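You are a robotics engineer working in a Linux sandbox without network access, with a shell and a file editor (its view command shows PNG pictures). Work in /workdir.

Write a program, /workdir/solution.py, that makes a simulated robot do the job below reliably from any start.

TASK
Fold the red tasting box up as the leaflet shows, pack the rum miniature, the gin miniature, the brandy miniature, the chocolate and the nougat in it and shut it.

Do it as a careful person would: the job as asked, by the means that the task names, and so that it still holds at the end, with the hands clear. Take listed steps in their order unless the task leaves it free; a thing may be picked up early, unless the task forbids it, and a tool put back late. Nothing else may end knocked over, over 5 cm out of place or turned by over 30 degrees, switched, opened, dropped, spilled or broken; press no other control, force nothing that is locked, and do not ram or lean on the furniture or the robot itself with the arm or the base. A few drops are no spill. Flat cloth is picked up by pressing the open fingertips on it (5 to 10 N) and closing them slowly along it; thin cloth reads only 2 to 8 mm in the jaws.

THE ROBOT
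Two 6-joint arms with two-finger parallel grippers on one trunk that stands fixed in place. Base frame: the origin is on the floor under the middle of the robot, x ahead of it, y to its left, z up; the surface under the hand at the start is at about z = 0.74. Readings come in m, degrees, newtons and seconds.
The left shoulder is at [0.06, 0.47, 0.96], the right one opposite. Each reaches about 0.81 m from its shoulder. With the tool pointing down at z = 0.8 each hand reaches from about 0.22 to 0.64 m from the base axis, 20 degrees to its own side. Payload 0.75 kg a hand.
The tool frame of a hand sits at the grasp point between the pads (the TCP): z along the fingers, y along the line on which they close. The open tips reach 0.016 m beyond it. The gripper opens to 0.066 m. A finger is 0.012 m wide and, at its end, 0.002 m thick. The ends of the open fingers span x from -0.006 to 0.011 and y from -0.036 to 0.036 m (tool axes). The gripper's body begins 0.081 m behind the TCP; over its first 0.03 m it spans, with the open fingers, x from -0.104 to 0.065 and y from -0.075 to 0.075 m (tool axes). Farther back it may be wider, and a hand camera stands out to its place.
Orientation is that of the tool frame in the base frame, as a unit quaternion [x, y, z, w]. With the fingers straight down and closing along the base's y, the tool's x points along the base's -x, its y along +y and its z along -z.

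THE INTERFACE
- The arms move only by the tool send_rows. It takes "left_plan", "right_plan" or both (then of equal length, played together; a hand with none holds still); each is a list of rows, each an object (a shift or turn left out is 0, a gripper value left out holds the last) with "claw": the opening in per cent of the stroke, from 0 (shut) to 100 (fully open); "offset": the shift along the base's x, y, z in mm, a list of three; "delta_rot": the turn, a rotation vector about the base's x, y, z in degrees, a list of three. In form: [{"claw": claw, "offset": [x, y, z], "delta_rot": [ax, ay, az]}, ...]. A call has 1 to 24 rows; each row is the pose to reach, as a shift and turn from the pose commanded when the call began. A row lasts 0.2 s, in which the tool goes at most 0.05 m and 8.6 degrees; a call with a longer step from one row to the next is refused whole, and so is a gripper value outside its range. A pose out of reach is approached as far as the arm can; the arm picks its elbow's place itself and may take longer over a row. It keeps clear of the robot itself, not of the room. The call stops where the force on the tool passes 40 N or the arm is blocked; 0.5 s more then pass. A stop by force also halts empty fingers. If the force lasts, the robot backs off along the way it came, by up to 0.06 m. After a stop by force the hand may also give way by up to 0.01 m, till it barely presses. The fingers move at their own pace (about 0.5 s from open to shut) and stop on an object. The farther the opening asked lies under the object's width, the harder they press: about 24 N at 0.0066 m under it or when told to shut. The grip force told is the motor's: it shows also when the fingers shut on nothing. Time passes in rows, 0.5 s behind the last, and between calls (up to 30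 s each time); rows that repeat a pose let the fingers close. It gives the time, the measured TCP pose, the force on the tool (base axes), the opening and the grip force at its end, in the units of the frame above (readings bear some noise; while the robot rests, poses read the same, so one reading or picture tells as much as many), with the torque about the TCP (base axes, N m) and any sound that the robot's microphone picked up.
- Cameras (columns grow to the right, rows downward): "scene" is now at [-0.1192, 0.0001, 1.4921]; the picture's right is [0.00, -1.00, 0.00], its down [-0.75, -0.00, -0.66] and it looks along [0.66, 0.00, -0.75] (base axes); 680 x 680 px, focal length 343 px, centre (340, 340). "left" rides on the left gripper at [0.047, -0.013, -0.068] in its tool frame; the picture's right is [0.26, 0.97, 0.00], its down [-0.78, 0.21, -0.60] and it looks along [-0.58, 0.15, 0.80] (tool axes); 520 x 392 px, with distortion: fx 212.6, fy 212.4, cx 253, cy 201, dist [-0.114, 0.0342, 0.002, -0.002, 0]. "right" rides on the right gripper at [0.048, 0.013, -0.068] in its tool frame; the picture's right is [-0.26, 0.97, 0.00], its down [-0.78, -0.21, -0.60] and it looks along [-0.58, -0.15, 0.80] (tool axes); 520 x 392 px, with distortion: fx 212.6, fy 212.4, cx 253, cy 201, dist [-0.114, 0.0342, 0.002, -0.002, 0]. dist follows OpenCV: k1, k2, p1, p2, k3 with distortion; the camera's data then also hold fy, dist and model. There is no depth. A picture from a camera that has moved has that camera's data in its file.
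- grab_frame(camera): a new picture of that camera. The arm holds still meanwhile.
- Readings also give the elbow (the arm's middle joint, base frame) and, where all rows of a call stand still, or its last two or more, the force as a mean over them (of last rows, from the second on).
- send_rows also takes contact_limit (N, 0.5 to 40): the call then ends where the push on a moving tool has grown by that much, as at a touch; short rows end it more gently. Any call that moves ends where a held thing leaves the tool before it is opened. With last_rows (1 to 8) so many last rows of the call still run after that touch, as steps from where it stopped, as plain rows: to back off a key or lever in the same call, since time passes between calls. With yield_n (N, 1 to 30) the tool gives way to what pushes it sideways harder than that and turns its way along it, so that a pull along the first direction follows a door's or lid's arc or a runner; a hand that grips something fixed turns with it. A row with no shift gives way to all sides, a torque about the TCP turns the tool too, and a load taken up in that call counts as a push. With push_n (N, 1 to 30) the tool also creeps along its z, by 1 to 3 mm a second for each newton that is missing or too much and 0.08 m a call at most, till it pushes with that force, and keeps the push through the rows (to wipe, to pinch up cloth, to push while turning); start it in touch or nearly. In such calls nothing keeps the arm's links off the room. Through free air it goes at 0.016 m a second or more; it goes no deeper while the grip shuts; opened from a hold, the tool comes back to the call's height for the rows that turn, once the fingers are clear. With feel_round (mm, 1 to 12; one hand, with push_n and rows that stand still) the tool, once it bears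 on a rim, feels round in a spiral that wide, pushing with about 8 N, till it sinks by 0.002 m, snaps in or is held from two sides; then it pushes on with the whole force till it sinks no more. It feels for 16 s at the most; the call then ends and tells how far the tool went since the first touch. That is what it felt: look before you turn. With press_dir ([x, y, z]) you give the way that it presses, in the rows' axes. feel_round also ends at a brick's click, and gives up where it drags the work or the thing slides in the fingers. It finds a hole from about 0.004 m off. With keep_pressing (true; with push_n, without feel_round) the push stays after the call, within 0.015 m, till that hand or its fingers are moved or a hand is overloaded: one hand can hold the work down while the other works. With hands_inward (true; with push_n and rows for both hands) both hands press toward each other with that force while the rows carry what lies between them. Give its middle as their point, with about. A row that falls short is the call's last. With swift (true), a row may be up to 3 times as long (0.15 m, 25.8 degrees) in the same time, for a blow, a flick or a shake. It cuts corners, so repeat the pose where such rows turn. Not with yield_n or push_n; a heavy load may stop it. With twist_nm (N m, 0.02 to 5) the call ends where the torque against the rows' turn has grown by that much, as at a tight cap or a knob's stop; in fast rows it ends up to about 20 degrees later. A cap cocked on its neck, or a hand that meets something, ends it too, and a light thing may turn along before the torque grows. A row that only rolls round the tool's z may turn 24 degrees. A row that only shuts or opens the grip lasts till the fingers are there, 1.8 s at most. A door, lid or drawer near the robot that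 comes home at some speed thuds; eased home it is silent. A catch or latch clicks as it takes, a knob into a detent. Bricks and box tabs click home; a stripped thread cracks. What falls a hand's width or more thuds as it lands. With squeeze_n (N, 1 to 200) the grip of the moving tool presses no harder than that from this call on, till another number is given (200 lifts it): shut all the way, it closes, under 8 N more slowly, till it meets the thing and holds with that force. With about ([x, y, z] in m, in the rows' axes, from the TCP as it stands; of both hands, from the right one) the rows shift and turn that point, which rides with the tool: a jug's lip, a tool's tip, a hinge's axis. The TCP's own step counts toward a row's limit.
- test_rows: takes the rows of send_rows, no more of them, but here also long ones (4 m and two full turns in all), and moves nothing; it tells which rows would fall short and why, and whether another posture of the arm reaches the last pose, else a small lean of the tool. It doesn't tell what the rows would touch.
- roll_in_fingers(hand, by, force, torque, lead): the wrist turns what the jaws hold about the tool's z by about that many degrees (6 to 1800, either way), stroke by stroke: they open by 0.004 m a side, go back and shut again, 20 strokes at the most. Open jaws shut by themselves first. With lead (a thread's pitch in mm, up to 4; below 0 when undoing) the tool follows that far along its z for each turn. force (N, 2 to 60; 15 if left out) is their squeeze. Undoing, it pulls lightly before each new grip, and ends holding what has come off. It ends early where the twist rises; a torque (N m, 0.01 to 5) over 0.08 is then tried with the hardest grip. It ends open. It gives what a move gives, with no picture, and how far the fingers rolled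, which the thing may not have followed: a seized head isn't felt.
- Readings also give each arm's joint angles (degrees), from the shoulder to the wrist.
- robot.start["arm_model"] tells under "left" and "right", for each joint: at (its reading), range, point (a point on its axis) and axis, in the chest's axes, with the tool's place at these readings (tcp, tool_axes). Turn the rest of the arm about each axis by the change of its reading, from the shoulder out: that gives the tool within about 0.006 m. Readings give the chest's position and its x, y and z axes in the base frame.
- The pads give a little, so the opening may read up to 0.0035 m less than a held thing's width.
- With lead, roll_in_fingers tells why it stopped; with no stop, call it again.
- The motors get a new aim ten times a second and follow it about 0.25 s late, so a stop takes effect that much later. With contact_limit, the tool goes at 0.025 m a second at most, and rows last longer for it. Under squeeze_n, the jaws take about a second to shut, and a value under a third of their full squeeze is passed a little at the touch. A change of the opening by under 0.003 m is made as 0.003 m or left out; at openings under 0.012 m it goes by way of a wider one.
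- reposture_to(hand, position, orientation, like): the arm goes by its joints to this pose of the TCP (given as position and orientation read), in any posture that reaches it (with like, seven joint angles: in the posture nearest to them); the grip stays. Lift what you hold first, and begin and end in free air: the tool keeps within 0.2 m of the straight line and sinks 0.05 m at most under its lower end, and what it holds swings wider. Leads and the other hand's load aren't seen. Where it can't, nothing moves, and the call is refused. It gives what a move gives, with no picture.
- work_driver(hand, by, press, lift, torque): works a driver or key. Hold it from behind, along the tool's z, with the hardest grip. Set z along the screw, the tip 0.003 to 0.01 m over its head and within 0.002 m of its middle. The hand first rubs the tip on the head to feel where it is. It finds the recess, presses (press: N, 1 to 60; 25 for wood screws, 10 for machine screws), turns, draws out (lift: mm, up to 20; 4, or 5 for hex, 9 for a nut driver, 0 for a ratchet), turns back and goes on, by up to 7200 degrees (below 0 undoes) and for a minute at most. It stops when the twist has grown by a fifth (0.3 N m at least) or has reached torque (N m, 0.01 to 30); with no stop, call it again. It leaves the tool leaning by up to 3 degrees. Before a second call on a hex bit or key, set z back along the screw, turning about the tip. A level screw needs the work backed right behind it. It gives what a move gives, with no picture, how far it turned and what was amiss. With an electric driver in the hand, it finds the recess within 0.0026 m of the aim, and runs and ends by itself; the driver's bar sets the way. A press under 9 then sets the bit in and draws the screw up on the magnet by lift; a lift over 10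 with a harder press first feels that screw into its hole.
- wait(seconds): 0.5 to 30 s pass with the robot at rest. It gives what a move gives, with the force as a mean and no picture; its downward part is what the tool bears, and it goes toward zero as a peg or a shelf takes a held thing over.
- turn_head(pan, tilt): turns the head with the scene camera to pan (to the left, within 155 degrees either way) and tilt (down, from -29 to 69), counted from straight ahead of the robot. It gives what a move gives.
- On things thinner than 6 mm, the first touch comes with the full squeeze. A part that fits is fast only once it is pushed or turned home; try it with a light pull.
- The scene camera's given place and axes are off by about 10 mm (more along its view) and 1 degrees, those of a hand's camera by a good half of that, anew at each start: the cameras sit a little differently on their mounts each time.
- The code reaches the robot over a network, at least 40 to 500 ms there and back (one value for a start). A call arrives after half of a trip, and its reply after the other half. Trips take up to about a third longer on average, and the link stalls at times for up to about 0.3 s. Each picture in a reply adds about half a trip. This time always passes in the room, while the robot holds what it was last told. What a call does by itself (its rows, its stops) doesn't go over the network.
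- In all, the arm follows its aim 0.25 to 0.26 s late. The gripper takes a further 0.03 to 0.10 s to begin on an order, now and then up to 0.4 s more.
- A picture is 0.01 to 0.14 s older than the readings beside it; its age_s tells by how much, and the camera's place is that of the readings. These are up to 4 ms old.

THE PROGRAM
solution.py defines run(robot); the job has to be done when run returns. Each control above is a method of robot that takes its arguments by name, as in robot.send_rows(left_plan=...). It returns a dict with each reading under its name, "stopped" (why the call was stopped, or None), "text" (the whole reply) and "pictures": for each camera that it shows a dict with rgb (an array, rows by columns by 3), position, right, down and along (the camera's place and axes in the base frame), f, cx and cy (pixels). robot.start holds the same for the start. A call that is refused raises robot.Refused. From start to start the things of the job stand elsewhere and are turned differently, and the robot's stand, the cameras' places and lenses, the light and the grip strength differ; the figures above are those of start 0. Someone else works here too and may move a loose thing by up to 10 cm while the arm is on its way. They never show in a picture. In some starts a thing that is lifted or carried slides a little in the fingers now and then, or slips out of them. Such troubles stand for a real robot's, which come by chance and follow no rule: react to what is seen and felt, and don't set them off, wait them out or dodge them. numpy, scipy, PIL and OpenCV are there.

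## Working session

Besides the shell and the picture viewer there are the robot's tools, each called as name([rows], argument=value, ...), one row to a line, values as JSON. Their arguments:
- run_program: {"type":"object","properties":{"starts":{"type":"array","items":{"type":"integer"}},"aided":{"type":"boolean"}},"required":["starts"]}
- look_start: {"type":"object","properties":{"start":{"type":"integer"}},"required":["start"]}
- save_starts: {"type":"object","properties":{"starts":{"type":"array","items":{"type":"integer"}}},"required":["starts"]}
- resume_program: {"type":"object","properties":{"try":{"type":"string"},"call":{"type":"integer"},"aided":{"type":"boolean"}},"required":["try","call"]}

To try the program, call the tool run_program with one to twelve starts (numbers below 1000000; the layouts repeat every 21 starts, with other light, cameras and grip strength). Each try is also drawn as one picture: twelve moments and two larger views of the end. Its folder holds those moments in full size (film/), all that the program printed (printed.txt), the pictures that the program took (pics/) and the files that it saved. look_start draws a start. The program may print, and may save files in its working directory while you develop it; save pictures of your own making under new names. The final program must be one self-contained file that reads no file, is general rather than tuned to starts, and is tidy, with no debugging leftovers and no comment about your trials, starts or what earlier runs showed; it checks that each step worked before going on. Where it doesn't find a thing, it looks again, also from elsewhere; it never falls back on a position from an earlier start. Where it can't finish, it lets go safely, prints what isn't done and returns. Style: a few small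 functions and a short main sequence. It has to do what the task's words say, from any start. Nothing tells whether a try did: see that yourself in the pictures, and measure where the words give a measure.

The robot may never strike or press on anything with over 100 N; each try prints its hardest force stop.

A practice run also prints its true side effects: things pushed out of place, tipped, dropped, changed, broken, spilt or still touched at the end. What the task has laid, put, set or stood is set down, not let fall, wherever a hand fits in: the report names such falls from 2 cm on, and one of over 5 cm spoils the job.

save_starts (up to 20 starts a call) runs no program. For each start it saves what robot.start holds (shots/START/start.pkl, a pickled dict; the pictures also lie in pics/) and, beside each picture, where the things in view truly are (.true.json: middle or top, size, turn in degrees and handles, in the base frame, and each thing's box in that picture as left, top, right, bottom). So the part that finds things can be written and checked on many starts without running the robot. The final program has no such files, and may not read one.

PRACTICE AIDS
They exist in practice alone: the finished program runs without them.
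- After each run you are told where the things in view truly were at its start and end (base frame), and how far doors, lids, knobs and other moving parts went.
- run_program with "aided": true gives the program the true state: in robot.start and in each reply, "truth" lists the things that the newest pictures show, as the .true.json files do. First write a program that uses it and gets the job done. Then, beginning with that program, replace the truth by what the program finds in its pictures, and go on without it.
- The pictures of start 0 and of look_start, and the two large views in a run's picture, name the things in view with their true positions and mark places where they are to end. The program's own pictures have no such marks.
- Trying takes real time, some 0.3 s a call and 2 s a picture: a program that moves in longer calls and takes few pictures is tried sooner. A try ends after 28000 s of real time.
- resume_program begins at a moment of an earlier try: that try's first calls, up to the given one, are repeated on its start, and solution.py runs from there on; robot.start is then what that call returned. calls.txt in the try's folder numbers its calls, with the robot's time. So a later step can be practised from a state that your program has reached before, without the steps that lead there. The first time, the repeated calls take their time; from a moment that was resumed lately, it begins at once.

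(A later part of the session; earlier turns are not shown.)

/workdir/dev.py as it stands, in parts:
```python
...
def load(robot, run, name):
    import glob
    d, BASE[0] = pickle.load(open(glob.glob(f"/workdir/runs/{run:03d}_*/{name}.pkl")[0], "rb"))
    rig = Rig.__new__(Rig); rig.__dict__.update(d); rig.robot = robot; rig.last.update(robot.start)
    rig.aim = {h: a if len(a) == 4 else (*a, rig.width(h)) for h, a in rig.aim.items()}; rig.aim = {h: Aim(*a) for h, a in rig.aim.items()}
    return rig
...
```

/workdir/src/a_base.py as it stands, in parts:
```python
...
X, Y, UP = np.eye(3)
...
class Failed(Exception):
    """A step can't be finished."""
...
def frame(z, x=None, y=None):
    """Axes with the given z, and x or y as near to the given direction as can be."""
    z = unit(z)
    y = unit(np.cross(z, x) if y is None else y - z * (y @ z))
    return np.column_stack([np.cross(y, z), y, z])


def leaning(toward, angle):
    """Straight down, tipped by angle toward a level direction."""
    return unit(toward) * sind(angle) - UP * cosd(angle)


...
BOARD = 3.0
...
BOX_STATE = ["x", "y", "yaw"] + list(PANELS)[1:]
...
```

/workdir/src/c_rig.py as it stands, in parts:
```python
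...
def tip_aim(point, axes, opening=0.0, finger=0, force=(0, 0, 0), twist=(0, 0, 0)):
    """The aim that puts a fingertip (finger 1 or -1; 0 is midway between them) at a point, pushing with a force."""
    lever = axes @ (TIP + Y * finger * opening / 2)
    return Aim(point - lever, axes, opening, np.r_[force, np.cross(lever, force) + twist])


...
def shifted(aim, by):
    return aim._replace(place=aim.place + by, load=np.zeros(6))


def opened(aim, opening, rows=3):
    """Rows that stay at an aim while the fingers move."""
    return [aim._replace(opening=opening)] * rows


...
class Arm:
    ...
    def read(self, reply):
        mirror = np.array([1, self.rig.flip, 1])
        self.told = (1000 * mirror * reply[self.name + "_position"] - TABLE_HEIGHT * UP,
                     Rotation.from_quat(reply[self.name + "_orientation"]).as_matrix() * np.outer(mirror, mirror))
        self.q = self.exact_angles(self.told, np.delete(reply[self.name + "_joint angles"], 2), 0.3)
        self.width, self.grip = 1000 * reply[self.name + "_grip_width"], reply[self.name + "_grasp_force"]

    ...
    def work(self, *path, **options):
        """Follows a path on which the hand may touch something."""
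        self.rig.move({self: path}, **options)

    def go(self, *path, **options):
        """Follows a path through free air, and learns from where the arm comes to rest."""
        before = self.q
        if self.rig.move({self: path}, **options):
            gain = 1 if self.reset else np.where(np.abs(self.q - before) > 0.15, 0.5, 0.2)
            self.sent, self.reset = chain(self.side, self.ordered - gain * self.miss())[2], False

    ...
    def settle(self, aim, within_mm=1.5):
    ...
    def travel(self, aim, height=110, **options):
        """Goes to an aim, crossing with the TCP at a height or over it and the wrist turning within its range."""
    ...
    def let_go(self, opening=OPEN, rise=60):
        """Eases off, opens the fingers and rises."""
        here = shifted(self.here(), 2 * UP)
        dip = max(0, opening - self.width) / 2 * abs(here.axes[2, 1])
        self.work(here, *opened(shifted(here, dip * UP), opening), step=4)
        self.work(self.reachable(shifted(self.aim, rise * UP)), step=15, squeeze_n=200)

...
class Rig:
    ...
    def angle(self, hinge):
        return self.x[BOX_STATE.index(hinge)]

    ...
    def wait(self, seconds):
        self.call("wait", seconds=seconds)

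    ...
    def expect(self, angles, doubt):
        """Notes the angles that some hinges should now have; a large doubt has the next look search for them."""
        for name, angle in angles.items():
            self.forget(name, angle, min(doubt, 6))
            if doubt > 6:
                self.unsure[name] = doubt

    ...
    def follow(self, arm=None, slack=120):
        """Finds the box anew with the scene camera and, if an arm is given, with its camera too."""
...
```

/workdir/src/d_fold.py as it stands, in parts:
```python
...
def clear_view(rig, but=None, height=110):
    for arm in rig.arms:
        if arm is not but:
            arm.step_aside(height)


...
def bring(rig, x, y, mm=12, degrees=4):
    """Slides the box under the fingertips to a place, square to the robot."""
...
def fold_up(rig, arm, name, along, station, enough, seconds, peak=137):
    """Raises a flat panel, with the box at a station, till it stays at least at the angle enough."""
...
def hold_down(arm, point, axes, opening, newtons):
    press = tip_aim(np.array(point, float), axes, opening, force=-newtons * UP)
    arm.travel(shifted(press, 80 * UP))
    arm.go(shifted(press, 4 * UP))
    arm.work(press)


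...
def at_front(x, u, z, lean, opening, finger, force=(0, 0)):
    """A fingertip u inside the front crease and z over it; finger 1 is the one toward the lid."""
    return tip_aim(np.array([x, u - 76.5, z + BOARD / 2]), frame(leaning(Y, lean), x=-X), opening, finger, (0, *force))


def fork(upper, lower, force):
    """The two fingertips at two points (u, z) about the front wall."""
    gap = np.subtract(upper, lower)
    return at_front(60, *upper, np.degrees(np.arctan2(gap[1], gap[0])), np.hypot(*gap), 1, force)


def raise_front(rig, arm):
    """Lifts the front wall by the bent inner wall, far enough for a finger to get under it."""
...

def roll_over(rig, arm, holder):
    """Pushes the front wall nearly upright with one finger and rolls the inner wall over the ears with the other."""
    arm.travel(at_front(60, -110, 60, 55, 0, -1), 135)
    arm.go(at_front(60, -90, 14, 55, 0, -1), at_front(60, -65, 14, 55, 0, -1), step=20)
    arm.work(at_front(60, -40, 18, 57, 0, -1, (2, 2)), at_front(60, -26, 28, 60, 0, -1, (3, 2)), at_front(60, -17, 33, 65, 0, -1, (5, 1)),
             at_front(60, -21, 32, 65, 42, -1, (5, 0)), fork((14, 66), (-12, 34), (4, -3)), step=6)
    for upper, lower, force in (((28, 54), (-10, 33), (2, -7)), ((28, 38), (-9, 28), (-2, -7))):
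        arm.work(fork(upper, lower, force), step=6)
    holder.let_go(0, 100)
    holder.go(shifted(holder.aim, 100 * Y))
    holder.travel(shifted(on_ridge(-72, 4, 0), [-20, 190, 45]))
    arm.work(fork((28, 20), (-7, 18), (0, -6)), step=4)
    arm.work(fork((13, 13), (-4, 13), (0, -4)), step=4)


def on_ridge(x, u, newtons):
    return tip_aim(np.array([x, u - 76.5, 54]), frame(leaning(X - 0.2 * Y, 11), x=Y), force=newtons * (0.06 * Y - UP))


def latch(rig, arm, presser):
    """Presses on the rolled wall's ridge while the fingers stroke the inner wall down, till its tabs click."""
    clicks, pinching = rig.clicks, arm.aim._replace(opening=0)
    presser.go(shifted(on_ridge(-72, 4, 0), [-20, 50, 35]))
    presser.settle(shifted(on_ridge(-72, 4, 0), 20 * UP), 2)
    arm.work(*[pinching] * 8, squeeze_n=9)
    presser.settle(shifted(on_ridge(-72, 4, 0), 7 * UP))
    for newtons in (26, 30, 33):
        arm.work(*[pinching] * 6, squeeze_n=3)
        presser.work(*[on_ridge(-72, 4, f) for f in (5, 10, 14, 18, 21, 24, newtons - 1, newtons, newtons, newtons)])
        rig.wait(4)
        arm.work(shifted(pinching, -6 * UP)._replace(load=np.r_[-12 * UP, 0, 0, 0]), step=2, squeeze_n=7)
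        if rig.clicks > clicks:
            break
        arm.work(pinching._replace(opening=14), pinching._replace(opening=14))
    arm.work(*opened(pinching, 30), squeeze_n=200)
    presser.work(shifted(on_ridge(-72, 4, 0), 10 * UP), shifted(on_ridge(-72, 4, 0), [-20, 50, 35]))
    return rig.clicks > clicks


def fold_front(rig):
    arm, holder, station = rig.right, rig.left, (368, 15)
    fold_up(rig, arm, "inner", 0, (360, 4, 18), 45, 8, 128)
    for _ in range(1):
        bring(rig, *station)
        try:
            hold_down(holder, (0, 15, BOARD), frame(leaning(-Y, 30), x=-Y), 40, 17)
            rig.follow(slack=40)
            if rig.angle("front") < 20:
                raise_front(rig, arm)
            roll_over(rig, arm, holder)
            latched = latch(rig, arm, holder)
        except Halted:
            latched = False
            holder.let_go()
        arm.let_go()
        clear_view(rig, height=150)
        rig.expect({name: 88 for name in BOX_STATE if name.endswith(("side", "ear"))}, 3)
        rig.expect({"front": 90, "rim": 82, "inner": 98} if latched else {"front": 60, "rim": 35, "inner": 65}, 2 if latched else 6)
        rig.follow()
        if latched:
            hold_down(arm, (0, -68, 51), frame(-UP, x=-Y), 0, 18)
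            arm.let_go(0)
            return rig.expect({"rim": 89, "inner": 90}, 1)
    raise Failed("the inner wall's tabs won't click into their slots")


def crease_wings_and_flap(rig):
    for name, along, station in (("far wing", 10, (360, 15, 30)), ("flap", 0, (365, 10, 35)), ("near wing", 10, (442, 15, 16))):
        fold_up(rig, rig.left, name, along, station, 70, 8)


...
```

```bash
cd /workdir && ./t4 076_start11 278 380 | grep -vE "^[0-9]+ ro L|astride"
```

```text
283 prise R[0 -154 27] e[0 1 -1] F[1 1 2] w58.0 g0 | ns82 nfe88 fs84 ffe87 | 361 4 0 
285 prise R[-1 -154 3] e[-1 1 2] F[-5 -4 32] w49.0 g13 | ns82 nfe87 fs84 ffe87 | 362 2 -1 
286 prise R[-1 -153 11] e[-1 2 1] F[-4 -7 24] w48.4 g11 | ri6 in12 ns82 nfe87 fs84 ffe87 | 362 2 -1 
287 prise R[-1 -150 17] e[-1 2 1] F[-2 -6 23] w47.9 g12 | ri10 in23 ns82 nfe87 fs84 ffe87 | 362 2 -1 
288 prise R[0 -146 22] e[0 3 1] F[0 -3 22] w46.8 g12 | ri9 in38 ns82 nfe87 fs84 ffe87 | 362 2 -1 
289 wait<prise R[0 -146 22] e[0 3 1] F[0 -3 22] w46.8 g11 | ri7 in40 ns82 nfe87 fs84 ffe87 | 362 2 -1 
295 prise R[0 -158 28] e[0 0 0] F[0 0 1] w65.5 g0 | in18 ns82 nfe87 fs84 ffe87 | 362 8 0 
300 prise R[1 -151 5] e[1 3 2] F[-4 -6 25] w45.1 g13 | in19 ns82 nfe87 fs84 ffe87 | 362 8 0 
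301 prise R[1 -150 10] e[1 3 1] F[-2 -5 24] w44.5 g10 | ri1 in33 ns82 nfe87 fs84 ffe87 | 362 8 0 
302 prise R[1 -149 16] e[1 2 1] F[-2 -5 21] w41.2 g13 | ri2 in45 ns82 nfe87 fs84 ffe87 | 362 8 0 
303 prise R[2 -145 20] e[1 1 2] F[-1 -4 22] w40.9 g12 | ri4 in58 ns82 nfe87 fs84 ffe87 | 362 8 0 
304 wait<prise R[2 -145 20] e[1 1 2] F[1 -4 23] w40.9 g12 | ri3 in58 ns82 nfe87 fs84 ffe87 | 362 8 0 
312 overbend R[1 -163 18] e[1 1 6] F[-6 -5 15] w18.2 g33 | in39 ns82 nfe87 fs84 ffe87 | 362 7 1 
313 overbend R[5 -113 28] e[4 6 11] F[1 1 17] w1.7 g32 | ri2 in125 ns82 nfe87 fs84 ffe87 | 366 12 -1 
314 wait<overbend R[4 -113 28] e[4 6 10] F[2 2 16] w1.7 g33 | ri2 in126 ns82 nfe87 fs84 ffe87 | 366 12 -1 
315 overbend R[3 -129 34] e[3 1 12] F[0 0 12] w2.0 g33 | in93 ns82 nfe87 fs84 ffe87 | 367 13 -1 
328 rf R[-2 -132 21] e[-2 -1 -1] F[-4 -6 3] w1.7 g33 | ri4 in86 nfe87 fs84 ffe87 | 368 10 -1 
329 rf R[-1 -98 69] e[-1 -4 -3] F[-5 -8 -4] w1.7 g33 | fr64 ri-1 in38 nfe87 fs84 ffe87 | 368 10 -1 
330 wait<rf L[2 13 5] e[3 -2 2] F[-2 5 22] w40.0 g0 R[-1 -98 69] e[-1 -4 -3] F[-5 -9 -2] w1.7 g33 | fr64 ri-1 in38 nfe87 fs84 ffe87 | 368 10 -1 
331 rf R[-1 -118 54] e[-1 -1 -1] F[3 5 -1] w1.7 g33 | fr39 ri-1 in58 nfe87 fs84 ffe87 | 368 10 -1 
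336 ro R[59 -142 15] e[-1 0 -1] F[-4 -2 2] | fr33 ri-1 in58 ns82 fs84 ffe87 | 368 10 -1 
337 ro R[59 -76 50] e[-1 0 -2] F[0 -2 -2] w42.3 g0 | fr74 ri3 in87 ns82 fs83 ffe87 | 368 10 -1 
338 ro R[59 -67 41] e[-1 1 -4] F[-3 -4 5] w42.3 g2 | fr82 ri5 in105 ns85 fs83 ffe88 | 368 10 -1 
339 ro R[60 -69 29] e[0 -2 -5] F[-3 -2 5] w39.8 g1 | fr88 ri8 in127 ns87 fs87 ffe89 | 368 10 -1 
345 ro R[58 -68 15] e[-2 -1 -6] F[-1 -2 2] w34.4 g1 | fr90 ri8 in134 nfe90 fs88 ffe90 | 368 4 -1 
346 ro R[59 -73 12] e[-1 0 -2] F[-5 -5 3] w23.2 g26 | fr90 ri26 in133 ba-2 nfe90 fs89 ffe90 | 367 4 0 6
347 latch L[-92 -21 87] e[0 2 -3] F[-1 6 0] | fr90 ri37 in128 ns89 nfe90 fs89 ffe90 | 368 6 0 
349 latch R[60 -72 12] e[0 0 -2] F[-4 -4 4] w18.5 g7 | fr90 ri38 in128 ns89 nfe90 fs89 ffe90 | 368 6 0 
355 latch R[60 -72 12] e[0 0 -3] F[1 2 5] w18.5 g5 | fr90 ri38 in128 ns89 nfe90 fs89 ffe90 | 369 6 0 
356 latch L[-73 -72 53] e[0 1 -1] F[0 -2 31] | fr90 ri42 in125 ns89 nfe90 fs89 ffe90 | 369 6 0 
357 wait<latch L[-69 -70 50] e[3 3 -4] F[0 -2 28] R[61 -72 11] e[1 0 -4] F[0 -1 4] w16.8 g3 | fr89 ri75 in96 ns88 nfe90 fs88 ffe90 | 369 6 0 
358 latch R[61 -72 6] e[1 0 -2] F[1 1 12] w17.4 g9 | fr89 ri75 in96 ns88 nfe90 fs88 ffe90 | 369 6 0 
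359 latch R[61 -73 5] e[1 -1 -9] F[7 6 -8] w17.1 g7 | fr89 ri75 in96 ns88 nfe90 fs88 ffe90 | 369 6 0 
360 latch R[60 -75 6] e[0 -2 -9] F[3 3 -6] w17.4 g4 | fr89 ri75 in96 ns88 nfe90 fs88 ffe90 | 370 5 -1 
361 latch L[-70 -70 50] e[2 3 -4] F[-2 4 30] | fr89 ri74 in97 ns88 nfe90 fs88 ffe90 | 370 5 -1 
362 wait<latch L[-70 -70 50] e[3 3 -4] F[-2 3 32] R[60 -75 7] e[0 -3 -7] F[2 2 -4] w16.8 g3 | fr89 ri74 in97 ns88 nfe90 fs88 ffe90 | 370 5 -1 
363 latch R[61 -74 5] e[1 -2 -3] F[0 -1 16] w16.8 g7 | fr89 ri74 in97 ns88 nfe90 fs88 ffe90 | 370 5 -1 
364 latch R[60 -75 6] e[0 -3 -8] F[-1 -1 -8] w16.8 g7 | fr89 ri74 in97 ns88 nfe90 fs88 ffe90 | 370 5 -1 
365 latch R[60 -75 7] e[0 -3 -8] F[6 2 -5] w16.8 g4 | fr89 ri74 in97 ns88 nfe90 fs88 ffe90 | 370 5 -1 
366 latch L[-70 -70 50] e[3 3 -4] F[-3 5 34] | fr89 ri74 in97 ns88 nfe90 fs88 ffe90 | 370 5 -1 
367 wait<latch L[-70 -70 50] e[3 3 -4] F[-2 5 33] R[60 -75 8] e[0 -2 -6] F[0 -3 -4] w16.5 g3 | fr89 ri74 in97 ns88 nfe90 fs88 ffe90 | 370 5 -1 
368 latch R[61 -74 5] e[1 -2 -3] F[-2 -4 14] w16.8 g7 | fr89 ri74 in97 ns88 nfe90 fs88 ffe90 | 370 5 -1 
369 latch R[60 -75 6] e[0 -3 -9] F[1 0 -7] w16.5 g6 | fr89 ri74 in97 ns88 nfe90 fs88 ffe90 | 370 5 -1 
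370 latch R[61 -75 6] e[1 -3 -9] F[3 3 -1] w29.7 g0 | fr89 ri74 in97 ns88 nfe90 fs88 ffe90 | 370 4 -1 
371 latch L[-89 -24 89] e[3 -1 0] F[3 -7 -2] | fr88 ri55 in99 ns88 nfe89 fs88 ffe89 | 370 0 -2 
ENDED the inner wall's tabs won't click into their slots
```

```bash
cd /workdir && python3 - <<'E'
p='src/d_fold.py'; s=open(p).read()
a=s.index("def latch"); b=s.index("def fold_front")
s=s[:a]+'''def latch(rig, arm, presser):
    """Pinches the rolled wall shut and presses on its ridge while the fingers stroke it down, till its tabs click."""
    clicks, pinching = rig.clicks, fork((13, 13), (-4, 13), (0, -4))
    presser.go(shifted(on_ridge(-72, 4, 0), [-20, 50, 35]))
    presser.settle(shifted(on_ridge(-72, 4, 0), 20 * UP), 2)
    for newtons in (28, 31, 33):
        presser.settle(shifted(on_ridge(-72, 4, 0), 7 * UP))
        presser.work(on_ridge(-72, 4, 5))
        arm.work(pinching, *opened(pinching, 0, 8), step=4, squeeze_n=200)
        arm.work(*opened(pinching, 0, 6), squeeze_n=3)
        presser.work(*[on_ridge(-72, 4, f) for f in (10, 14, 18, 21, 24, newtons - 1, newtons, newtons, newtons)])
        rig.wait(4)
        if rig.clicks == clicks:
            arm.work(shifted(arm.aim, -6 * UP)._replace(load=np.r_[-12 * UP, 0, 0, 0]), step=2, squeeze_n=7)
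        arm.work(*opened(shifted(pinching, 2 * UP), 30, 4), squeeze_n=200)
        if rig.clicks > clicks:
            break
    presser.work(shifted(on_ridge(-72, 4, 0), 10 * UP), shifted(on_ridge(-72, 4, 0), [-20, 50, 35]))
    return rig.clicks > clicks


'''+s[b:]
s=s.replace('''    arm.work(fork((13, 13), (-4, 13), (0, -4)), step=4)
''','')
open(p,'w').write(s)
E
./mk 'D.resume=([75],4)' 'D.stop_after=4'
```

```text
(no output)
```

resume_program(try="075_start11", call=278, aided=true)

```text
start 11: the program ran to its end; ended at 797 s after 100 calls; force stops 0; side effects: none; picture: runs/077_start11/film.png
truly, at the start (base frame, m): red tasting box middle [0.367, -0.079, 0.741], turned 10.0 degrees; rum miniature middle [0.306, -0.328, 0.75], turned -7.0 degrees; red tasting box inside top [0.367, -0.078, 0.743], turned 10.0 degrees; gin miniature middle [0.379, -0.48, 0.75], turned -165.0 degrees; brandy miniature middle [0.652, -0.219, 0.75], turned -85.0 degrees; chocolate middle [0.321, 0.316, 0.749], turned -39.0 degrees; nougat middle [0.526, 0.458, 0.749], turned 14.0 degrees; red tasting box lid middle [0.332, 0.114, 0.741], turned to 0.0 degrees (shut 90.0, open 0.0); red tasting box lid flap middle [0.316, 0.203, 0.741], turned to 0.0 degrees (shut 90.0, open 0.0); red tasting box back wall middle [0.349, 0.02, 0.741], turned to -0.0 degrees (shut 90.0, open 0.0); red tasting box right lid wing middle [0.445, 0.137, 0.741], turned to 0.0 degrees (shut 90.0, open 0.0); red tasting box left lid wing middle [0.218, 0.096, 0.741], turned to 0.0 degrees (shut 90.0, open 0.0); red tasting box right back ear middle [0.473, 0.042, 0.741], turned to 0.0 degrees (shut 90.0, open 0.0); red tasting box inner wall middle [0.395, -0.232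, 0.741], turned to -0.0 degrees (shut 90.0, open 0.0); red tasting box left back ear middle [0.226, -0.003, 0.741], turned to 0.0 degrees (shut 90.0, open 0.0); red tasting box wall top middle [0.39, -0.205, 0.741], turned to -0.0 degrees (shut 90.0, open 0.0)
truly, at the end (base frame, m): red tasting box middle [0.364, 0.007, 0.742], turned 2.0 degrees; rum miniature middle [0.454, -0.428, 0.75], turned -1.0 degrees; red tasting box inside top [0.364, 0.009, 0.743], turned 2.0 degrees; gin miniature middle [0.379, -0.48, 0.75], turned -165.0 degrees; brandy miniature middle [0.534, -0.43, 0.75], turned -1.0 degrees; chocolate middle [0.326, 0.419, 0.749], turned -91.0 degrees; nougat middle [0.526, 0.458, 0.749], turned 14.0 degrees; red tasting box wall top middle [0.366, -0.066, 0.79], turned to 79.8 degrees (shut 90.0, open 0.0); red tasting box inner wall middle [0.366, -0.062, 0.767], turned to 99.2 degrees (shut 90.0, open 0.0); red tasting box front wall middle [0.366, -0.069, 0.766], turned to 89.5 degrees (shut 90.0, open 0.0); red tasting box left side middle [0.262, 0.004, 0.766], turned to 88.9 degrees (shut 90.0, open 0.0); red tasting box right side middle [0.466, 0.011, 0.766], turned to 88.9 degrees (shut 90.0, open 0.0); red tasting box right back ear middle [0.436, 0.084, 0.766], turned to 88.1 degrees (shut 90.0, open 0.0); red tasting box back wall middle [0.36, 0.108, 0.742], turned to 0.0 degrees (shut 90.0, open 0.0); red tasting box lid middle [0.357, 0.204, 0.742], turned to -0.0 degrees (shut 90.0, open 0.0); red tasting box lid flap middle [0.353, 0.295, 0.742], turned to 0.0 degrees (shut 90.0, open 0.0)
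truly, parts that move: red tasting box lid turns from 90 (shut) to 0 (open) degrees: 0 at the start, 0 to 0.1 on the way, -0 at the end; red tasting box lid flap turns from 90 (shut) to 0 (open) degrees: 0 at the start, 0 to 0 on the way, 0 at the end; red tasting box back wall turns from 90 (shut) to 0 (open) degrees: -0 at the start, -0 to -0 on the way, 0 at the end; red tasting box right lid wing turns from 90 (shut) to 0 (open) degrees: 0 at the start, 0 to 0.1 on the way, 0.1 at the end; red tasting box left lid wing turns from 90 (shut) to 0 (open) degrees: 0 at the start, 0 to 0.5 on the way, 0.5 at the end; red tasting box right back ear turns from 90 (shut) to 0 (open) degrees: 0 at the start, 0 to 88.8 on the way, 88.1 at the end; red tasting box inner wall turns from 90 (shut) to 0 (open) degrees: -0 at the start, -0 to 134.1 on the way, 99.2 at the end; red tasting box left back ear turns from 90 (shut) to 0 (open) degrees: 0 at the start, 0 to 87.6 on the way, 87.1 at the end
4@278 5@378 fr90 ri80 in99 ns89 nfe90 nbe87 fs89 ffe90 fbe88 real 212s (moves 205 pics 5)
```

```bash
cd /workdir && ./t4 077_start11 335 380 | grep -vE "^[0-9]+ ro L|astride"
```

```text
335 ro R[59 -75 50] e[-1 1 -2] F[-1 -2 -2] w42.3 g0 | fr73 ri3 in87 ns82 fs83 ffe87 | 369 10 -1 
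336 ro R[59 -67 42] e[-1 0 -3] F[-3 -4 6] w42.6 g1 | fr79 ri5 in105 ns85 fs83 ffe88 | 369 10 -1 
337 ro R[60 -68 30] e[0 -1 -5] F[-4 -2 4] w40.0 g1 | fr86 ri8 in126 ns89 fs89 ffe89 | 369 10 -1 
343 ro R[57 -67 15] e[-2 -1 -6] F[-5 -5 3] w34.4 g1 | fr88 ri7 in134 nfe90 fs89 ffe90 | 369 4 -1 
344 latch L[-93 -20 88] e[-1 3 -1] F[-2 6 0] | fr88 ri7 in134 ns89 nfe90 fs89 ffe90 | 369 4 -1 
351 latch L[-73 -70 48] e[-1 3 -6] F[0 0 3] | fr88 ri7 in133 ns89 nfe90 fs89 ffe90 | 368 3 -1 
352 latch R[60 -73 13] e[0 -1 -2] F[-3 -6 2] w12.0 g21 | fr91 ri46 in127 ns90 nfe90 fs90 ffe90 | 368 6 1 
353 latch R[60 -73 13] e[0 -1 -2] F[-5 -6 4] w13.2 g5 | fr90 ri49 in124 ns90 nfe90 fs90 ffe90 | 368 6 1 
354 latch L[-75 -50 11] e[-3 21 -44] F[0 0 5] | fr90 ri61 in118 ns88 nfe90 fs88 ffe90 | 367 8 1 
355 wait<latch L[-75 -50 10] e[-2 21 -44] F[0 0 6] R[59 -73 10] e[0 -1 -5] F[-2 -2 1] w8.4 g18 | fr90 ri61 in118 ns88 nfe90 fs88 ffe90 | 366 8 1 
356 latch R[60 -73 10] e[0 -1 1] F[-5 -7 18] w8.4 g17 | fr90 ri61 in118 ns88 nfe90 fs88 ffe90 | 366 8 1 
357 latch R[60 -70 17] e[0 2 0] F[3 4 -4] w29.1 g2 | fr89 ri43 in110 ns88 nfe90 fs88 ffe90 | 368 2 0 3
362 latch L[-73 -69 47] e[-1 3 -7] F[1 -1 2] | fr89 ri43 in110 ns88 nfe90 fs88 ffe90 | 368 3 0 4
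363 latch R[59 -72 11] e[-1 0 -4] F[-3 -4 2] w8.7 g33 | fr91 ri59 in121 ns88 nfe90 fs88 ffe90 | 364 7 2 2
364 latch R[60 -71 8] e[0 1 -6] F[2 2 2] w9.8 g4 | fr90 ri60 in120 ns88 nfe90 fs88 ffe90 | 363 8 2 1
365 latch L[-73 -66 39] e[-1 6 -15] F[0 0 28] | fr90 ri80 in101 ns89 nfe90 fs89 ffe90 | 364 8 2 !! heard: click, click
366 wait<latch L[-73 -66 39] e[-1 6 -15] F[1 0 28] R[60 -72 7] e[0 0 -8] F[0 1 0] w9.5 g4 | fr90 ri80 in101 ns89 nfe90 fs89 ffe90 | 364 7 2 
367 latch R[59 -71 16] e[-1 1 0] F[0 0 -4] w29.4 g0 | fr90 ri81 in99 ns89 nfe90 fs89 ffe90 | 364 7 2 
368 latch L[-91 -25 90] e[1 -2 1] F[2 -6 -1] | fr90 ri80 in99 ns89 nfe90 fs89 ffe90 | 364 7 2 
```

```bash
cd /workdir && python3 - <<'E'
p='src/d_fold.py'; s=open(p).read()
a=s.index("def on_ridge"); b=s.index("def crease_wings_and_flap")
s=s[:a]+'''def on_ridge(newtons=0, rise=0, x=-72):
    return tip_aim(np.array([x, -72, 54 + rise]), frame(leaning(X - 0.2 * Y, 11), x=Y), force=newtons * (0.06 * Y - UP))


def latch(rig, arm, presser):
    """Pinches the rolled wall shut and presses on its ridge while the fingers stroke it down, till its tabs click."""
    clicks, pinching = rig.clicks, fork((13, 13), (-4, 13), (0, -4))
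    for newtons in (29, 31, 33):
        arm.work(pinching, *opened(pinching, 0, 8), step=4, squeeze_n=200)
        arm.work(*opened(pinching, 0, 6), squeeze_n=6)
        presser.go(shifted(on_ridge(rise=35), [-20, 50, 0]))
        rig.expect({"front": 90, "rim": 55, "inner": 122}, 2)
        rig.follow(presser, 20)
        presser.settle(on_ridge(rise=20), 2)
        presser.settle(on_ridge(rise=7))
        presser.work(*[on_ridge(f) for f in (5, 10, 14, 18, 21, 24, newtons - 1, newtons, newtons, newtons)])
        rig.wait(4)
        arm.work(shifted(arm.aim, -5 * UP)._replace(load=np.r_[-12 * UP, 0, 0, 0]), step=2, squeeze_n=7)
        arm.work(*opened(shifted(pinching, 2 * UP), 26, 4), squeeze_n=200)
        presser.work(on_ridge(rise=10), shifted(on_ridge(rise=35), [-20, 50, 0]))
        if rig.clicks > clicks:
            return True
    return False


def fold_front(rig):
    arm, holder, station = rig.right, rig.left, (368, 15)
    fold_up(rig, arm, "inner", 0, (360, 4, 18), 45, 8, 128)
    for _ in range(1):
        bring(rig, *station)
        try:
            hold_down(holder, (0, 15, BOARD), frame(leaning(-Y, 30), x=-Y), 40, 17)
            rig.follow(slack=40)
            if rig.angle("front") < 20:
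                raise_front(rig, arm)
            roll_over(rig, arm, holder)
            rig.expect({name: 89 for name in BOX_STATE if name.endswith(("side", "ear"))}, 2)
            latched = latch(rig, arm, holder)
        except Halted:
            latched = False
            holder.let_go()
        arm.let_go()
        clear_view(rig, height=150)
        rig.expect({"front": 90, "rim": 88, "inner": 92} if latched else {"front": 55, "rim": 35, "inner": 75}, 2 if latched else 6)
        rig.follow()
        if latched:
            return
    raise Failed("the inner wall's tabs won't click into their slots")


'''+s[b:]
s=s.replace("holder.travel(shifted(on_ridge(-72, 4, 0), [-20, 190, 45]))","holder.travel(shifted(on_ridge(rise=45), [-20, 190, 0]))")
s=s.replace("def on_ridge(newtons=0, rise=0, x=-72):\n    return tip_aim(np.array([x, -72","def on_ridge(newtons=0, rise=0):\n    return tip_aim(np.array([-72, -72")
open(p,'w').write(s)
E
./mk 'D.resume=([75],4)' 'D.stop_after=4'
```

```text
(no output)
```

resume_program(try="075_start11", call=278, aided=true)

```text
start 11: the program ran to its end; ended at 724 s after 63 calls; force stops 1, the hardest at 40 N; side effects: none; picture: runs/078_start11/film.png
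truly, at the start (base frame, m): red tasting box middle [0.367, -0.079, 0.741], turned 10.0 degrees; rum miniature middle [0.306, -0.328, 0.75], turned -7.0 degrees; red tasting box inside top [0.367, -0.078, 0.743], turned 10.0 degrees; gin miniature middle [0.379, -0.48, 0.75], turned -165.0 degrees; brandy miniature middle [0.652, -0.219, 0.75], turned -85.0 degrees; chocolate middle [0.321, 0.316, 0.749], turned -39.0 degrees; nougat middle [0.526, 0.458, 0.749], turned 14.0 degrees; red tasting box lid middle [0.332, 0.114, 0.741], turned to 0.0 degrees (shut 90.0, open 0.0); red tasting box lid flap middle [0.316, 0.203, 0.741], turned to 0.0 degrees (shut 90.0, open 0.0); red tasting box back wall middle [0.349, 0.02, 0.741], turned to -0.0 degrees (shut 90.0, open 0.0); red tasting box right lid wing middle [0.445, 0.137, 0.741], turned to 0.0 degrees (shut 90.0, open 0.0); red tasting box left lid wing middle [0.218, 0.096, 0.741], turned to 0.0 degrees (shut 90.0, open 0.0); red tasting box right back ear middle [0.473, 0.042, 0.741], turned to 0.0 degrees (shut 90.0, open 0.0); red tasting box inner wall middle [0.395, -0.232, 0.741], turned to -0.0 degrees (shut 90.0, open 0.0); red tasting box left back ear middle [0.226, -0.003, 0.741], turned to 0.0 degrees (shut 90.0, open 0.0); red tasting box wall top middle [0.39, -0.205, 0.741], turned to -0.0 degrees (shut 90.0, open 0.0)
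truly, at the end (base frame, m): red tasting box middle [0.369, 0.029, 0.742], turned 2.0 degrees; rum miniature middle [0.454, -0.428, 0.75], turned -1.0 degrees; red tasting box inside top [0.369, 0.03, 0.743], turned 2.0 degrees; gin miniature middle [0.379, -0.48, 0.75], turned -165.0 degrees; brandy miniature middle [0.534, -0.43, 0.75], turned -1.0 degrees; chocolate middle [0.326, 0.419, 0.749], turned -91.0 degrees; nougat middle [0.526, 0.458, 0.749], turned 14.0 degrees; red tasting box lid flap middle [0.359, 0.316, 0.742], turned to 0.0 degrees (shut 90.0, open 0.0); red tasting box lid middle [0.362, 0.225, 0.742], turned to 0.0 degrees (shut 90.0, open 0.0); red tasting box left lid wing middle [0.246, 0.224, 0.742], turned to 0.1 degrees (shut 90.0, open 0.0); red tasting box right lid wing middle [0.477, 0.232, 0.742], turned to 0.1 degrees (shut 90.0, open 0.0); red tasting box back wall middle [0.365, 0.129, 0.742], turned to -0.0 degrees (shut 90.0, open 0.0); red tasting box left back ear middle [0.288, 0.1, 0.769], turned to 87.2 degrees (shut 90.0, open 0.0); red tasting box inner wall middle [0.372, -0.083, 0.797], turned to 72.5 degrees (shut 90.0, open 0.0); red tasting box right back ear middle [0.443, 0.105, 0.768], turned to 88.4 degrees (shut 90.0, open 0.0); red tasting box wall top middle [0.373, -0.089, 0.773], turned to 1.5 degrees (shut 90.0, open 0.0)
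truly, parts that move: red tasting box lid turns from 90 (shut) to 0 (open) degrees: 0 at the start, 0 to 0.1 on the way, 0 at the end; red tasting box lid flap turns from 90 (shut) to 0 (open) degrees: 0 at the start, 0 to 0 on the way, 0 at the end; red tasting box back wall turns from 90 (shut) to 0 (open) degrees: -0 at the start, -0 to -0 on the way, -0 at the end; red tasting box right lid wing turns from 90 (shut) to 0 (open) degrees: 0 at the start, 0 to 0.1 on the way, 0.1 at the end; red tasting box left lid wing turns from 90 (shut) to 0 (open) degrees: 0 at the start, 0 to 0.1 on the way, 0.1 at the end; red tasting box right back ear turns from 90 (shut) to 0 (open) degrees: 0 at the start, 0 to 88.8 on the way, 88.4 at the end; red tasting box inner wall turns from 90 (shut) to 0 (open) degrees: -0 at the start, -0 to 125.7 on the way, 72.5 at the end; red tasting box left back ear turns from 90 (shut) to 0 (open) degrees: 0 at the start, 0 to 87.6 on the way, 87.2 at the end
FAILED roll the front wall over 341 the inner wall's tabs won't click into their slots
4@278 ri2 in72 nbe87 fbe88 real 130s (moves 123 pics 5)
```

```bash
cd /workdir && FIT=1 ./tr 078_start11 340 390 | grep -vE "^[0-9]+ (travel|let_go)" | sed -E 's/ nbe[0-9/]+//; s/ fbe[0-9/]+//; s/ w0.0 g[0-9]+//' | cut -c1-190
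```

```text
341 FIT s 409/459 box [372.1 27.5 2.3] err [3.1 -1.5 0.3] fr33 ri30/2 in75/72 ns81 nfe86 fs83 ffe89
341 FAILED fold_front the inner wall's tabs won't click into their slots
ENDED the inner wall's tabs won't click into their slots
```

```bash
cd /workdir && FIT=1 ./tr 078_start11 316 340 | sed -E 's/ nbe[0-9/]+//; s/ fbe[0-9/]+//; s/ w0.0 g[0-9]+//' | cut -c1-250
```

```text
317 FIT s 367/371 box [372.2 10.4 -0.3] err [3.2 -0.6 -0.3] in75/74 ns81/82 nfe86/87 fs83/84 ffe89/87
317 FIT R 31/53 box [372.1 10.5 -0.3] err [3.1 -0.5 -0.3] in82/74 ns81/82 nfe86/87 fs83/84 ffe89/87
318 travel<hold_down L[-2 18 78] e[-2 3 -5] F[-2 2 2] w40.3 g0 | fr1 ri1 in74 ns82 nfe87 ffe87 | 369 11 0 
319 hold_down L[1 15 6] e[1 0 -1] F[-4 4 2] w40.3 g0 | fr1 ri1 in74 ns82 nfe87 fs84 | 369 11 0 
320 hold_down L[2 14 6] e[2 -1 3] F[-4 4 22] w40.6 g1 | fr1 ri1 in74 ns82 nfe87 fs84 | 369 10 0 
321 FIT s 276/301 box [372.6 9.3 -0.3] err [3.6 -0.7 -0.3] in82/74 ns81/82 nfe86/87 fs83/84 ffe89
322 travel<raise_front R[-1 -153 57] e[-1 0 -1] F[-4 -4 1] w43.7 g0 | fr1 ri1 in74 ns82 nfe87 fs84 | 369 10 0 
323 astride<raise_front R[0 -139 57] e[0 0 -1] F[-3 -4 1] w22.7 g0 | fr1 ri1 in74 ns82 nfe87 fs84 | 369 10 0 
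324 settle<astride R[0 -139 21] e[0 0 0] F[0 -1 2] w22.7 g0 | fr1 ri1 in74 nfe87 fs84 ffe87 | 369 10 0 
325 raise_front R[-1 -132 22] e[-1 -1 0] F[-4 -6 2] w1.7 g33 | ri4 in86 nfe87 fs84 ffe87 | 369 8 -1 
326 raise_front R[0 -98 70] e[0 -4 -2] F[-6 -8 -4] w1.7 g33 | fr64 ri-1 in38 nfe87 fs84 ffe87 | 369 8 -1 
327 wait<raise_front L[2 13 6] e[2 -3 3] F[-3 5 23] w40.3 g0 R[0 -97 70] e[0 -4 -2] F[-4 -7 -2] w1.7 g33 | fr64 ri-1 in38 nfe87 fs84 ffe87 | 369 8 -1 
328 raise_front R[0 -118 55] e[0 0 0] F[2 4 -1] w1.7 g33 | fr39 ri-1 in58 nfe87 fs84 ffe87 | 369 8 -1 
329 let_go<raise_front R[0 -119 58] e[0 0 0] F[-1 0 -3] w29.7 g0 | fr33 ri-1 in58 nfe87 fs84 ffe87 | 369 8 -1 
330 let_go<raise_front R[0 -118 103] e[0 0 0] F[-2 0 -3] w29.7 g0 | fr33 ri-1 in58 ns82 nfe87 fs84 | 369 8 -1 
331 travel<roll_over R[39 -169 122] e[-18 23 65] F[5 3 -2] | fr33 in58 ns82 nfe87 fs84 ffe87 | 370 8 -1 
332 travel<roll_over R[59 -187 61] e[-1 -1 0] F[-3 -1 2] | fr33 ri-1 in58 ns82 fs84 ffe87 | 370 8 -1 
333 roll_over R[59 -142 14] e[-1 0 -1] F[-4 -2 3] | fr33 ri-1 in58 ns82 fs84 ffe87 | 370 8 -1 
334 roll_over R[60 -92 43] e[0 -19 -12] F[-3 -2 5] w41.7 g0 | fr68 ri3 in85 ns82 fs83 ffe87 | 370 8 -1 !! stopped in row 14 (left hand): the force on the tool passed its limit at 40 N (the
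334 FAILED roll_over stopped in row 14 (left hand): the force on the tool passed its limit at 40 N (the readings are from after the stop); the commanded pose is now the measured one
335 let_go L[4 10 17] e[2 -3 9] F[0 1 -4] w66.1 g0 | fr41 ri2 in79 ns82 fs83 ffe87 | 368 27 2 
336 let_go L[6 9 78] e[5 -4 10] F[-1 1 -4] w66.1 g0 | fr41 ri2 in79 ns82 nfe87 fs83 ffe87 | 368 28 2 
337 let_go R[68 -95 58] e[6 0 4] F[3 2 -4] w66.1 g0 | fr38 ri2 in72 ns82 nfe87 fs83 ffe87 | 369 29 2 
338 let_go R[68 -94 118] e[6 0 4] F[5 2 -4] w66.1 g0 | fr38 ri2 in72 ns82 nfe87 fs83 ffe87 | 369 29 2 
339 travel<step_aside L[-45 405 257] e[4 -5 13] F[0 -1 -2] w66.1 g0 | fr38 ri2 in72 ns82 nfe87 fs83 ffe87 | 369 29 2 
340 travel<step_aside R[-37 -429 251] e[7 0 7] F[4 1 2] w66.1 g0 | ri2 in72 | 369 29 2 
ENDED the inner wall's tabs won't click into their slots
```

```bash
cd /workdir && python3 - <<'E'
import pickle, numpy as np
np.set_printoptions(precision=1, suppress=True, linewidth=200)
for run in ("078_start11","077_start11"):
    L=pickle.load(open(f"runs/{run}/log.pkl","rb"))
    for n,c,r,x,a in L:
        if 319<=n<=337: print(n,c[:22],np.array(r["left_joint angles"]), np.array(r["left_position"])*1000, r["left_wrist_force"], r["left_wrist_torque"])
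E
```

```text
319 go<hold_down<fold_fron [46.4 41.3  0.  94.5 47.6 28.4 97.9] [373.9  39.1 760.1] [-3.7, 4.4, 2.2] [0.02, 0.03, 0.02]
320 work<hold_down<fold_fr [46.4 41.6  0.  94.4 48.4 27.8 97.1] [375.   37.6 759.3] [-3.5, 4.2, 21.5] [-0.11, 0.15, -0.16]
322 go<travel<raise_front [46.4 41.6  0.  94.3 48.2 27.9 97.4] [375.   37.5 759.3] [-3.2, 4.3, 21.5] [-0.13, 0.13, -0.14]
323 go<astride<raise_front [46.5 41.6  0.  94.3 48.1 27.9 97.4] [375.   37.5 759.3] [-3.8, 6.5, 22.8] [-0.08, 0.1, -0.05]
324 go<settle<astride [46.4 41.6  0.  94.3 48.1 27.9 97.5] [375.   37.4 759.3] [-3.9, 5.7, 22.8] [-0.1, 0.12, -0.07]
325 work<raise_front<fold_ [46.6 41.7  0.  94.2 48.1 27.8 97.6] [375.1  36.5 759.3] [-3.1, 4.7, 22.2] [-0.1, 0.15, 0.02]
326 work<raise_front<fold_ [46.5 41.7  0.  94.1 48.1 27.9 97.6] [375.2  36.5 759.3] [-2.0, 4.1, 20.9] [-0.09, 0.12, -0.01]
327 wait<raise_front<fold_ [46.5 41.7  0.  94.1 48.1 27.9 97.6] [375.3  36.4 759.3] [-3.0, 4.6, 22.8] [-0.06, 0.09, 0.01]
328 work<raise_front<fold_ [46.5 41.7  0.  94.1 48.1 27.9 97.6] [375.3  36.4 759.3] [-3.2, 3.2, 20.4] [-0.07, 0.12, 0.03]
329 work<let_go<raise_fron [46.5 41.7  0.  94.1 48.1 27.9 97.6] [375.3  36.4 759.3] [-1.6, 4.0, 21.8] [-0.13, 0.15, 0.04]
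330 work<let_go<raise_fron [46.5 41.7  0.  94.1 48.1 27.9 97.6] [375.3  36.3 759.3] [-1.6, 3.9, 21.5] [-0.09, 0.15, 0.01]
331 go<travel<roll_over [46.5 41.7  0.  94.1 48.1 27.9 97.7] [375.4  36.3 759.3] [-2.3, 4.7, 21.4] [-0.11, 0.11, -0.06]
332 go<travel<roll_over [46.5 41.7  0.  94.  48.1 27.9 97.7] [375.4  36.2 759.3] [-1.7, 3.1, 23.1] [-0.1, 0.11, -0.03]
333 go<roll_over<fold_fron [46.5 41.7  0.  94.  48.1 27.9 97.7] [375.4  36.2 759.3] [-1.7, 4.0, 21.9] [-0.05, 0.13, -0.07]
334 work<roll_over<fold_fr [46.5 41.7  0.  94.1 48.1 28.  97.7] [375.3  36.3 759.8] [-0.8, 1.1, 5.1] [-0.03, -0.06, 0.0]
335 work<let_go<fold_front [46.5 40.6  0.  93.8 47.5 28.5 98.3] [377.3  33.2 770.6] [-0.2, 0.7, -3.5] [-0.03, -0.04, -0.01]
336 work<let_go<fold_front [ 46.5  33.2   0.   93.3  39.4  33.8 108.4] [378.9  31.2 832.6] [-0.7, 1.5, -3.7] [-0.03, -0.06, -0.01]
337 work<let_go<fold_front [ 46.6  33.1   0.   93.1  39.3  33.8 108.5] [379.3  30.4 833.9] [-1.2, 1.2, -2.4] [-0.04, -0.01, 0.03]
319 go<hold_down<fold_fron [46.2 41.3  0.  94.6 47.6 28.5 97.7] [374.6  40.5 760.2] [-2.3, 3.4, 1.6] [0.02, 0.05, -0.04]
320 work<hold_down<fold_fr [46.2 41.5  0.  94.5 48.4 27.9 97. ] [376.5  39.6 759.4] [-3.2, 6.2, 23.1] [-0.15, 0.13, -0.01]
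322 go<travel<raise_front [46.2 41.5  0.  94.5 48.4 27.9 97. ] [376.5  39.6 759.4] [-3.1, 5.8, 22.4] [-0.1, 0.1, 0.04]
323 go<astride<raise_front [46.2 41.5  0.  94.5 48.3 28.  97. ] [376.6  39.6 759.4] [-4.5, 5.8, 23.1] [-0.12, 0.09, 0.09]
324 go<settle<astride [46.2 41.5  0.  94.5 48.3 28.  97.1] [376.6  39.5 759.4] [-3.5, 6.0, 23.1] [-0.09, 0.08, 0.06]
325 go<settle<astride [46.2 41.5  0.  94.4 48.3 28.  97.1] [376.6  39.5 759.4] [-4.2, 6.4, 23.9] [-0.11, 0.09, 0.06]
326 work<raise_front<fold_ [46.2 41.6  0.  94.4 48.3 28.  97.1] [376.2  38.9 759.5] [-3.1, 5.1, 22.2] [-0.11, 0.07, 0.06]
327 work<raise_front<fold_ [46.2 41.6  0.  94.3 48.3 28.  97.1] [376.3  38.8 759.5] [-3.6, 4.6, 23.0] [-0.11, 0.13, 0.01]
328 wait<raise_front<fold_ [46.2 41.6  0.  94.3 48.3 28.  97.1] [376.4  38.8 759.5] [-1.9, 4.8, 23.3] [-0.05, 0.11, 0.04]
329 work<raise_front<fold_ [46.2 41.6  0.  94.3 48.3 28.  97.1] [376.4  38.7 759.5] [-2.4, 5.0, 22.3] [-0.08, 0.13, -0.02]
330 work<let_go<raise_fron [46.2 41.6  0.  94.3 48.3 28.  97.1] [376.4  38.7 759.5] [-1.6, 4.4, 22.4] [-0.05, 0.08, 0.02]
331 work<let_go<raise_fron [46.2 41.6  0.  94.3 48.3 28.  97.1] [376.4  38.7 759.5] [-2.4, 4.6, 23.2] [-0.12, 0.12, -0.04]
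332 go<travel<roll_over [46.2 41.6  0.  94.3 48.3 28.  97.1] [376.4  38.6 759.5] [-1.4, 4.2, 23.3] [-0.06, 0.11, 0.03]
333 go<travel<roll_over [46.2 41.6  0.  94.2 48.3 28.  97.1] [376.5  38.6 759.5] [-2.3, 3.7, 23.2] [-0.09, 0.13, -0.03]
334 go<roll_over<fold_fron [46.2 41.6  0.  94.2 48.3 28.  97.1] [376.5  38.5 759.5] [-2.1, 4.5, 22.3] [-0.11, 0.14, -0.05]
335 work<roll_over<fold_fr [46.2 41.6  0.  94.2 48.3 28.1 97.1] [376.5  38.5 759.5] [-1.7, 3.2, 23.5] [-0.09, 0.1, -0.03]
336 work<roll_over<fold_fr [46.2 41.6  0.  94.2 48.3 28.1 97.1] [376.5  38.5 759.5] [-2.1, 2.7, 22.8] [-0.11, 0.14, -0.04]
337 work<roll_over<fold_fr [46.2 41.6  0.  94.2 48.3 28.1 97.1] [376.5  38.5 759.5] [-1.7, 3.1, 21.8] [-0.1, 0.12, 0.03]
```

```bash
cd /workdir && python3 - <<'E'
p='src/d_fold.py'; s=open(p).read()
a=s.index("def roll_over"); b=s.index("def on_ridge")
s=s[:a]+'''def roll_over(rig, arm, holder):
    """Pushes the front wall nearly upright with one finger and rolls the inner wall over the ears with the other."""
    arm.travel(at_front(60, -115, 50, 60, 42, -1), 135)
    arm.go(at_front(60, -100, 16, 60, 42, -1), at_front(60, -80, 15, 60, 42, -1), step=20)
    arm.work(*[at_front(60, u, z, lean, 42, -1, force) for u, z, lean, force in (
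        (-52, 15, 60, (1, 0)), (-36, 21, 62, (3, 0)), (-26, 28, 64, (4, 1)), (-17, 33, 65, (5, 1)))], step=6)
    for upper, lower, force in (((14, 66), (-12, 34), (4, -3)), ((28, 54), (-10, 33), (2, -7)), ((28, 38), (-9, 28), (-2, -7))):
        arm.work(fork(upper, lower, force), step=6)
    holder.let_go(0, 100)
    holder.go(shifted(holder.aim, 100 * Y))
    holder.travel(shifted(on_ridge(rise=45), [-20, 190, 0]))
    arm.work(fork((28, 20), (-7, 18), (0, -6)), step=4)


'''+s[b:]
s=s.replace("x=-Y), 40, 17)","x=-Y), 40, 13)").replace('''if rig.angle("front") < 20:
                raise''','''if rig.angle("front") < 28:
                raise''')
s=s.replace('''        rig.expect({"front": 90, "rim": 88, "inner": 92} if latched else {"front": 55, "rim": 35, "inner": 75}, 2 if latched else 6)
''','''        rig.expect({"inner": 92, "rim": 88, "front": 90} if latched else {"inner": 75, "rim": 20, "front": 45}, 2 if latched else 20)
''')
open(p,'w').write(s)
E
./mk 'D.resume=([75],4)' 'D.stop_after=4'
cat > t5 <<'E'
#!/bin/sh
FIT=1 ./tr $1 $2 $3 | grep -vE "^[0-9]+ (travel|let_go|settle|astride|hold_down|bring)" | sed -E 's/ nbe[0-9/]+//; s/ fbe[0-9/]+//; s/ w0.0 g[0-9]+//; s/roll_over/ro/; s/raise_front/rf/; s/ stopped in row ([0-9]+) \((.)[a-z]* hand\)(.{30}).*/ STOP r\1 \2\3/; s/ hand out of reach.*/ OOR/' | cut -c1-170
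E
chmod +x t5
```

```text
(no output)
```

resume_program(try="075_start11", call=278, aided=true)

```text
start 11: the program ran to its end; ended at 790 s after 99 calls; force stops 0; side effects: none; picture: runs/079_start11/film.png
truly, at the start (base frame, m): red tasting box middle [0.367, -0.079, 0.741], turned 10.0 degrees; rum miniature middle [0.306, -0.328, 0.75], turned -7.0 degrees; red tasting box inside top [0.367, -0.078, 0.743], turned 10.0 degrees; gin miniature middle [0.379, -0.48, 0.75], turned -165.0 degrees; brandy miniature middle [0.652, -0.219, 0.75], turned -85.0 degrees; chocolate middle [0.321, 0.316, 0.749], turned -39.0 degrees; nougat middle [0.526, 0.458, 0.749], turned 14.0 degrees; red tasting box lid middle [0.332, 0.114, 0.741], turned to 0.0 degrees (shut 90.0, open 0.0); red tasting box lid flap middle [0.316, 0.203, 0.741], turned to 0.0 degrees (shut 90.0, open 0.0); red tasting box back wall middle [0.349, 0.02, 0.741], turned to -0.0 degrees (shut 90.0, open 0.0); red tasting box right lid wing middle [0.445, 0.137, 0.741], turned to 0.0 degrees (shut 90.0, open 0.0); red tasting box left lid wing middle [0.218, 0.096, 0.741], turned to 0.0 degrees (shut 90.0, open 0.0); red tasting box right back ear middle [0.473, 0.042, 0.741], turned to 0.0 degrees (shut 90.0, open 0.0); red tasting box inner wall middle [0.395, -0.232, 0.741], turned to -0.0 degrees (shut 90.0, open 0.0); red tasting box left back ear middle [0.226, -0.003, 0.741], turned to 0.0 degrees (shut 90.0, open 0.0); red tasting box wall top middle [0.39, -0.205, 0.741], turned to -0.0 degrees (shut 90.0, open 0.0)
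truly, at the end (base frame, m): red tasting box middle [0.367, 0.007, 0.742], turned -1.0 degrees; rum miniature middle [0.454, -0.428, 0.75], turned -1.0 degrees; red tasting box inside top [0.367, 0.009, 0.743], turned -1.0 degrees; gin miniature middle [0.379, -0.48, 0.75], turned -165.0 degrees; brandy miniature middle [0.534, -0.43, 0.75], turned -1.0 degrees; chocolate middle [0.326, 0.419, 0.749], turned -91.0 degrees; nougat middle [0.526, 0.458, 0.749], turned 14.0 degrees; red tasting box lid flap middle [0.371, 0.294, 0.742], turned to 0.0 degrees (shut 90.0, open 0.0); red tasting box lid middle [0.37, 0.203, 0.741], turned to -0.0 degrees (shut 90.0, open 0.0); red tasting box left lid wing middle [0.255, 0.208, 0.742], turned to 0.1 degrees (shut 90.0, open 0.0); red tasting box right lid wing middle [0.485, 0.204, 0.742], turned to 0.1 degrees (shut 90.0, open 0.0); red tasting box back wall middle [0.368, 0.108, 0.742], turned to 0.0 degrees (shut 90.0, open 0.0); red tasting box wall top middle [0.365, -0.067, 0.79], turned to 87.7 degrees (shut 90.0, open 0.0); red tasting box front wall middle [0.365, -0.07, 0.766], turned to 89.4 degrees (shut 90.0, open 0.0); red tasting box right back ear middle [0.443, 0.08, 0.766], turned to 88.2 degrees (shut 90.0, open 0.0); red tasting box inner wall middle [0.366, -0.063, 0.766], turned to 91.5 degrees (shut 90.0, open 0.0)
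truly, parts that move: red tasting box lid turns from 90 (shut) to 0 (open) degrees: 0 at the start, 0 to 0.1 on the way, -0 at the end; red tasting box lid flap turns from 90 (shut) to 0 (open) degrees: 0 at the start, 0 to 0 on the way, 0 at the end; red tasting box back wall turns from 90 (shut) to 0 (open) degrees: -0 at the start, -0.1 to -0 on the way, 0 at the end; red tasting box right lid wing turns from 90 (shut) to 0 (open) degrees: 0 at the start, 0 to 0.1 on the way, 0.1 at the end; red tasting box left lid wing turns from 90 (shut) to 0 (open) degrees: 0 at the start, 0 to 0.1 on the way, 0.1 at the end; red tasting box right back ear turns from 90 (shut) to 0 (open) degrees: 0 at the start, 0 to 88.8 on the way, 88.2 at the end; red tasting box inner wall turns from 90 (shut) to 0 (open) degrees: -0 at the start, -0 to 133.1 on the way, 91.5 at the end; red tasting box left back ear turns from 90 (shut) to 0 (open) degrees: 0 at the start, 0 to 87.6 on the way, 87.1 at the end
4@278 5@377 fr89 ri88 nbe87 fbe88 real 222s (moves 211 pics 7)
```

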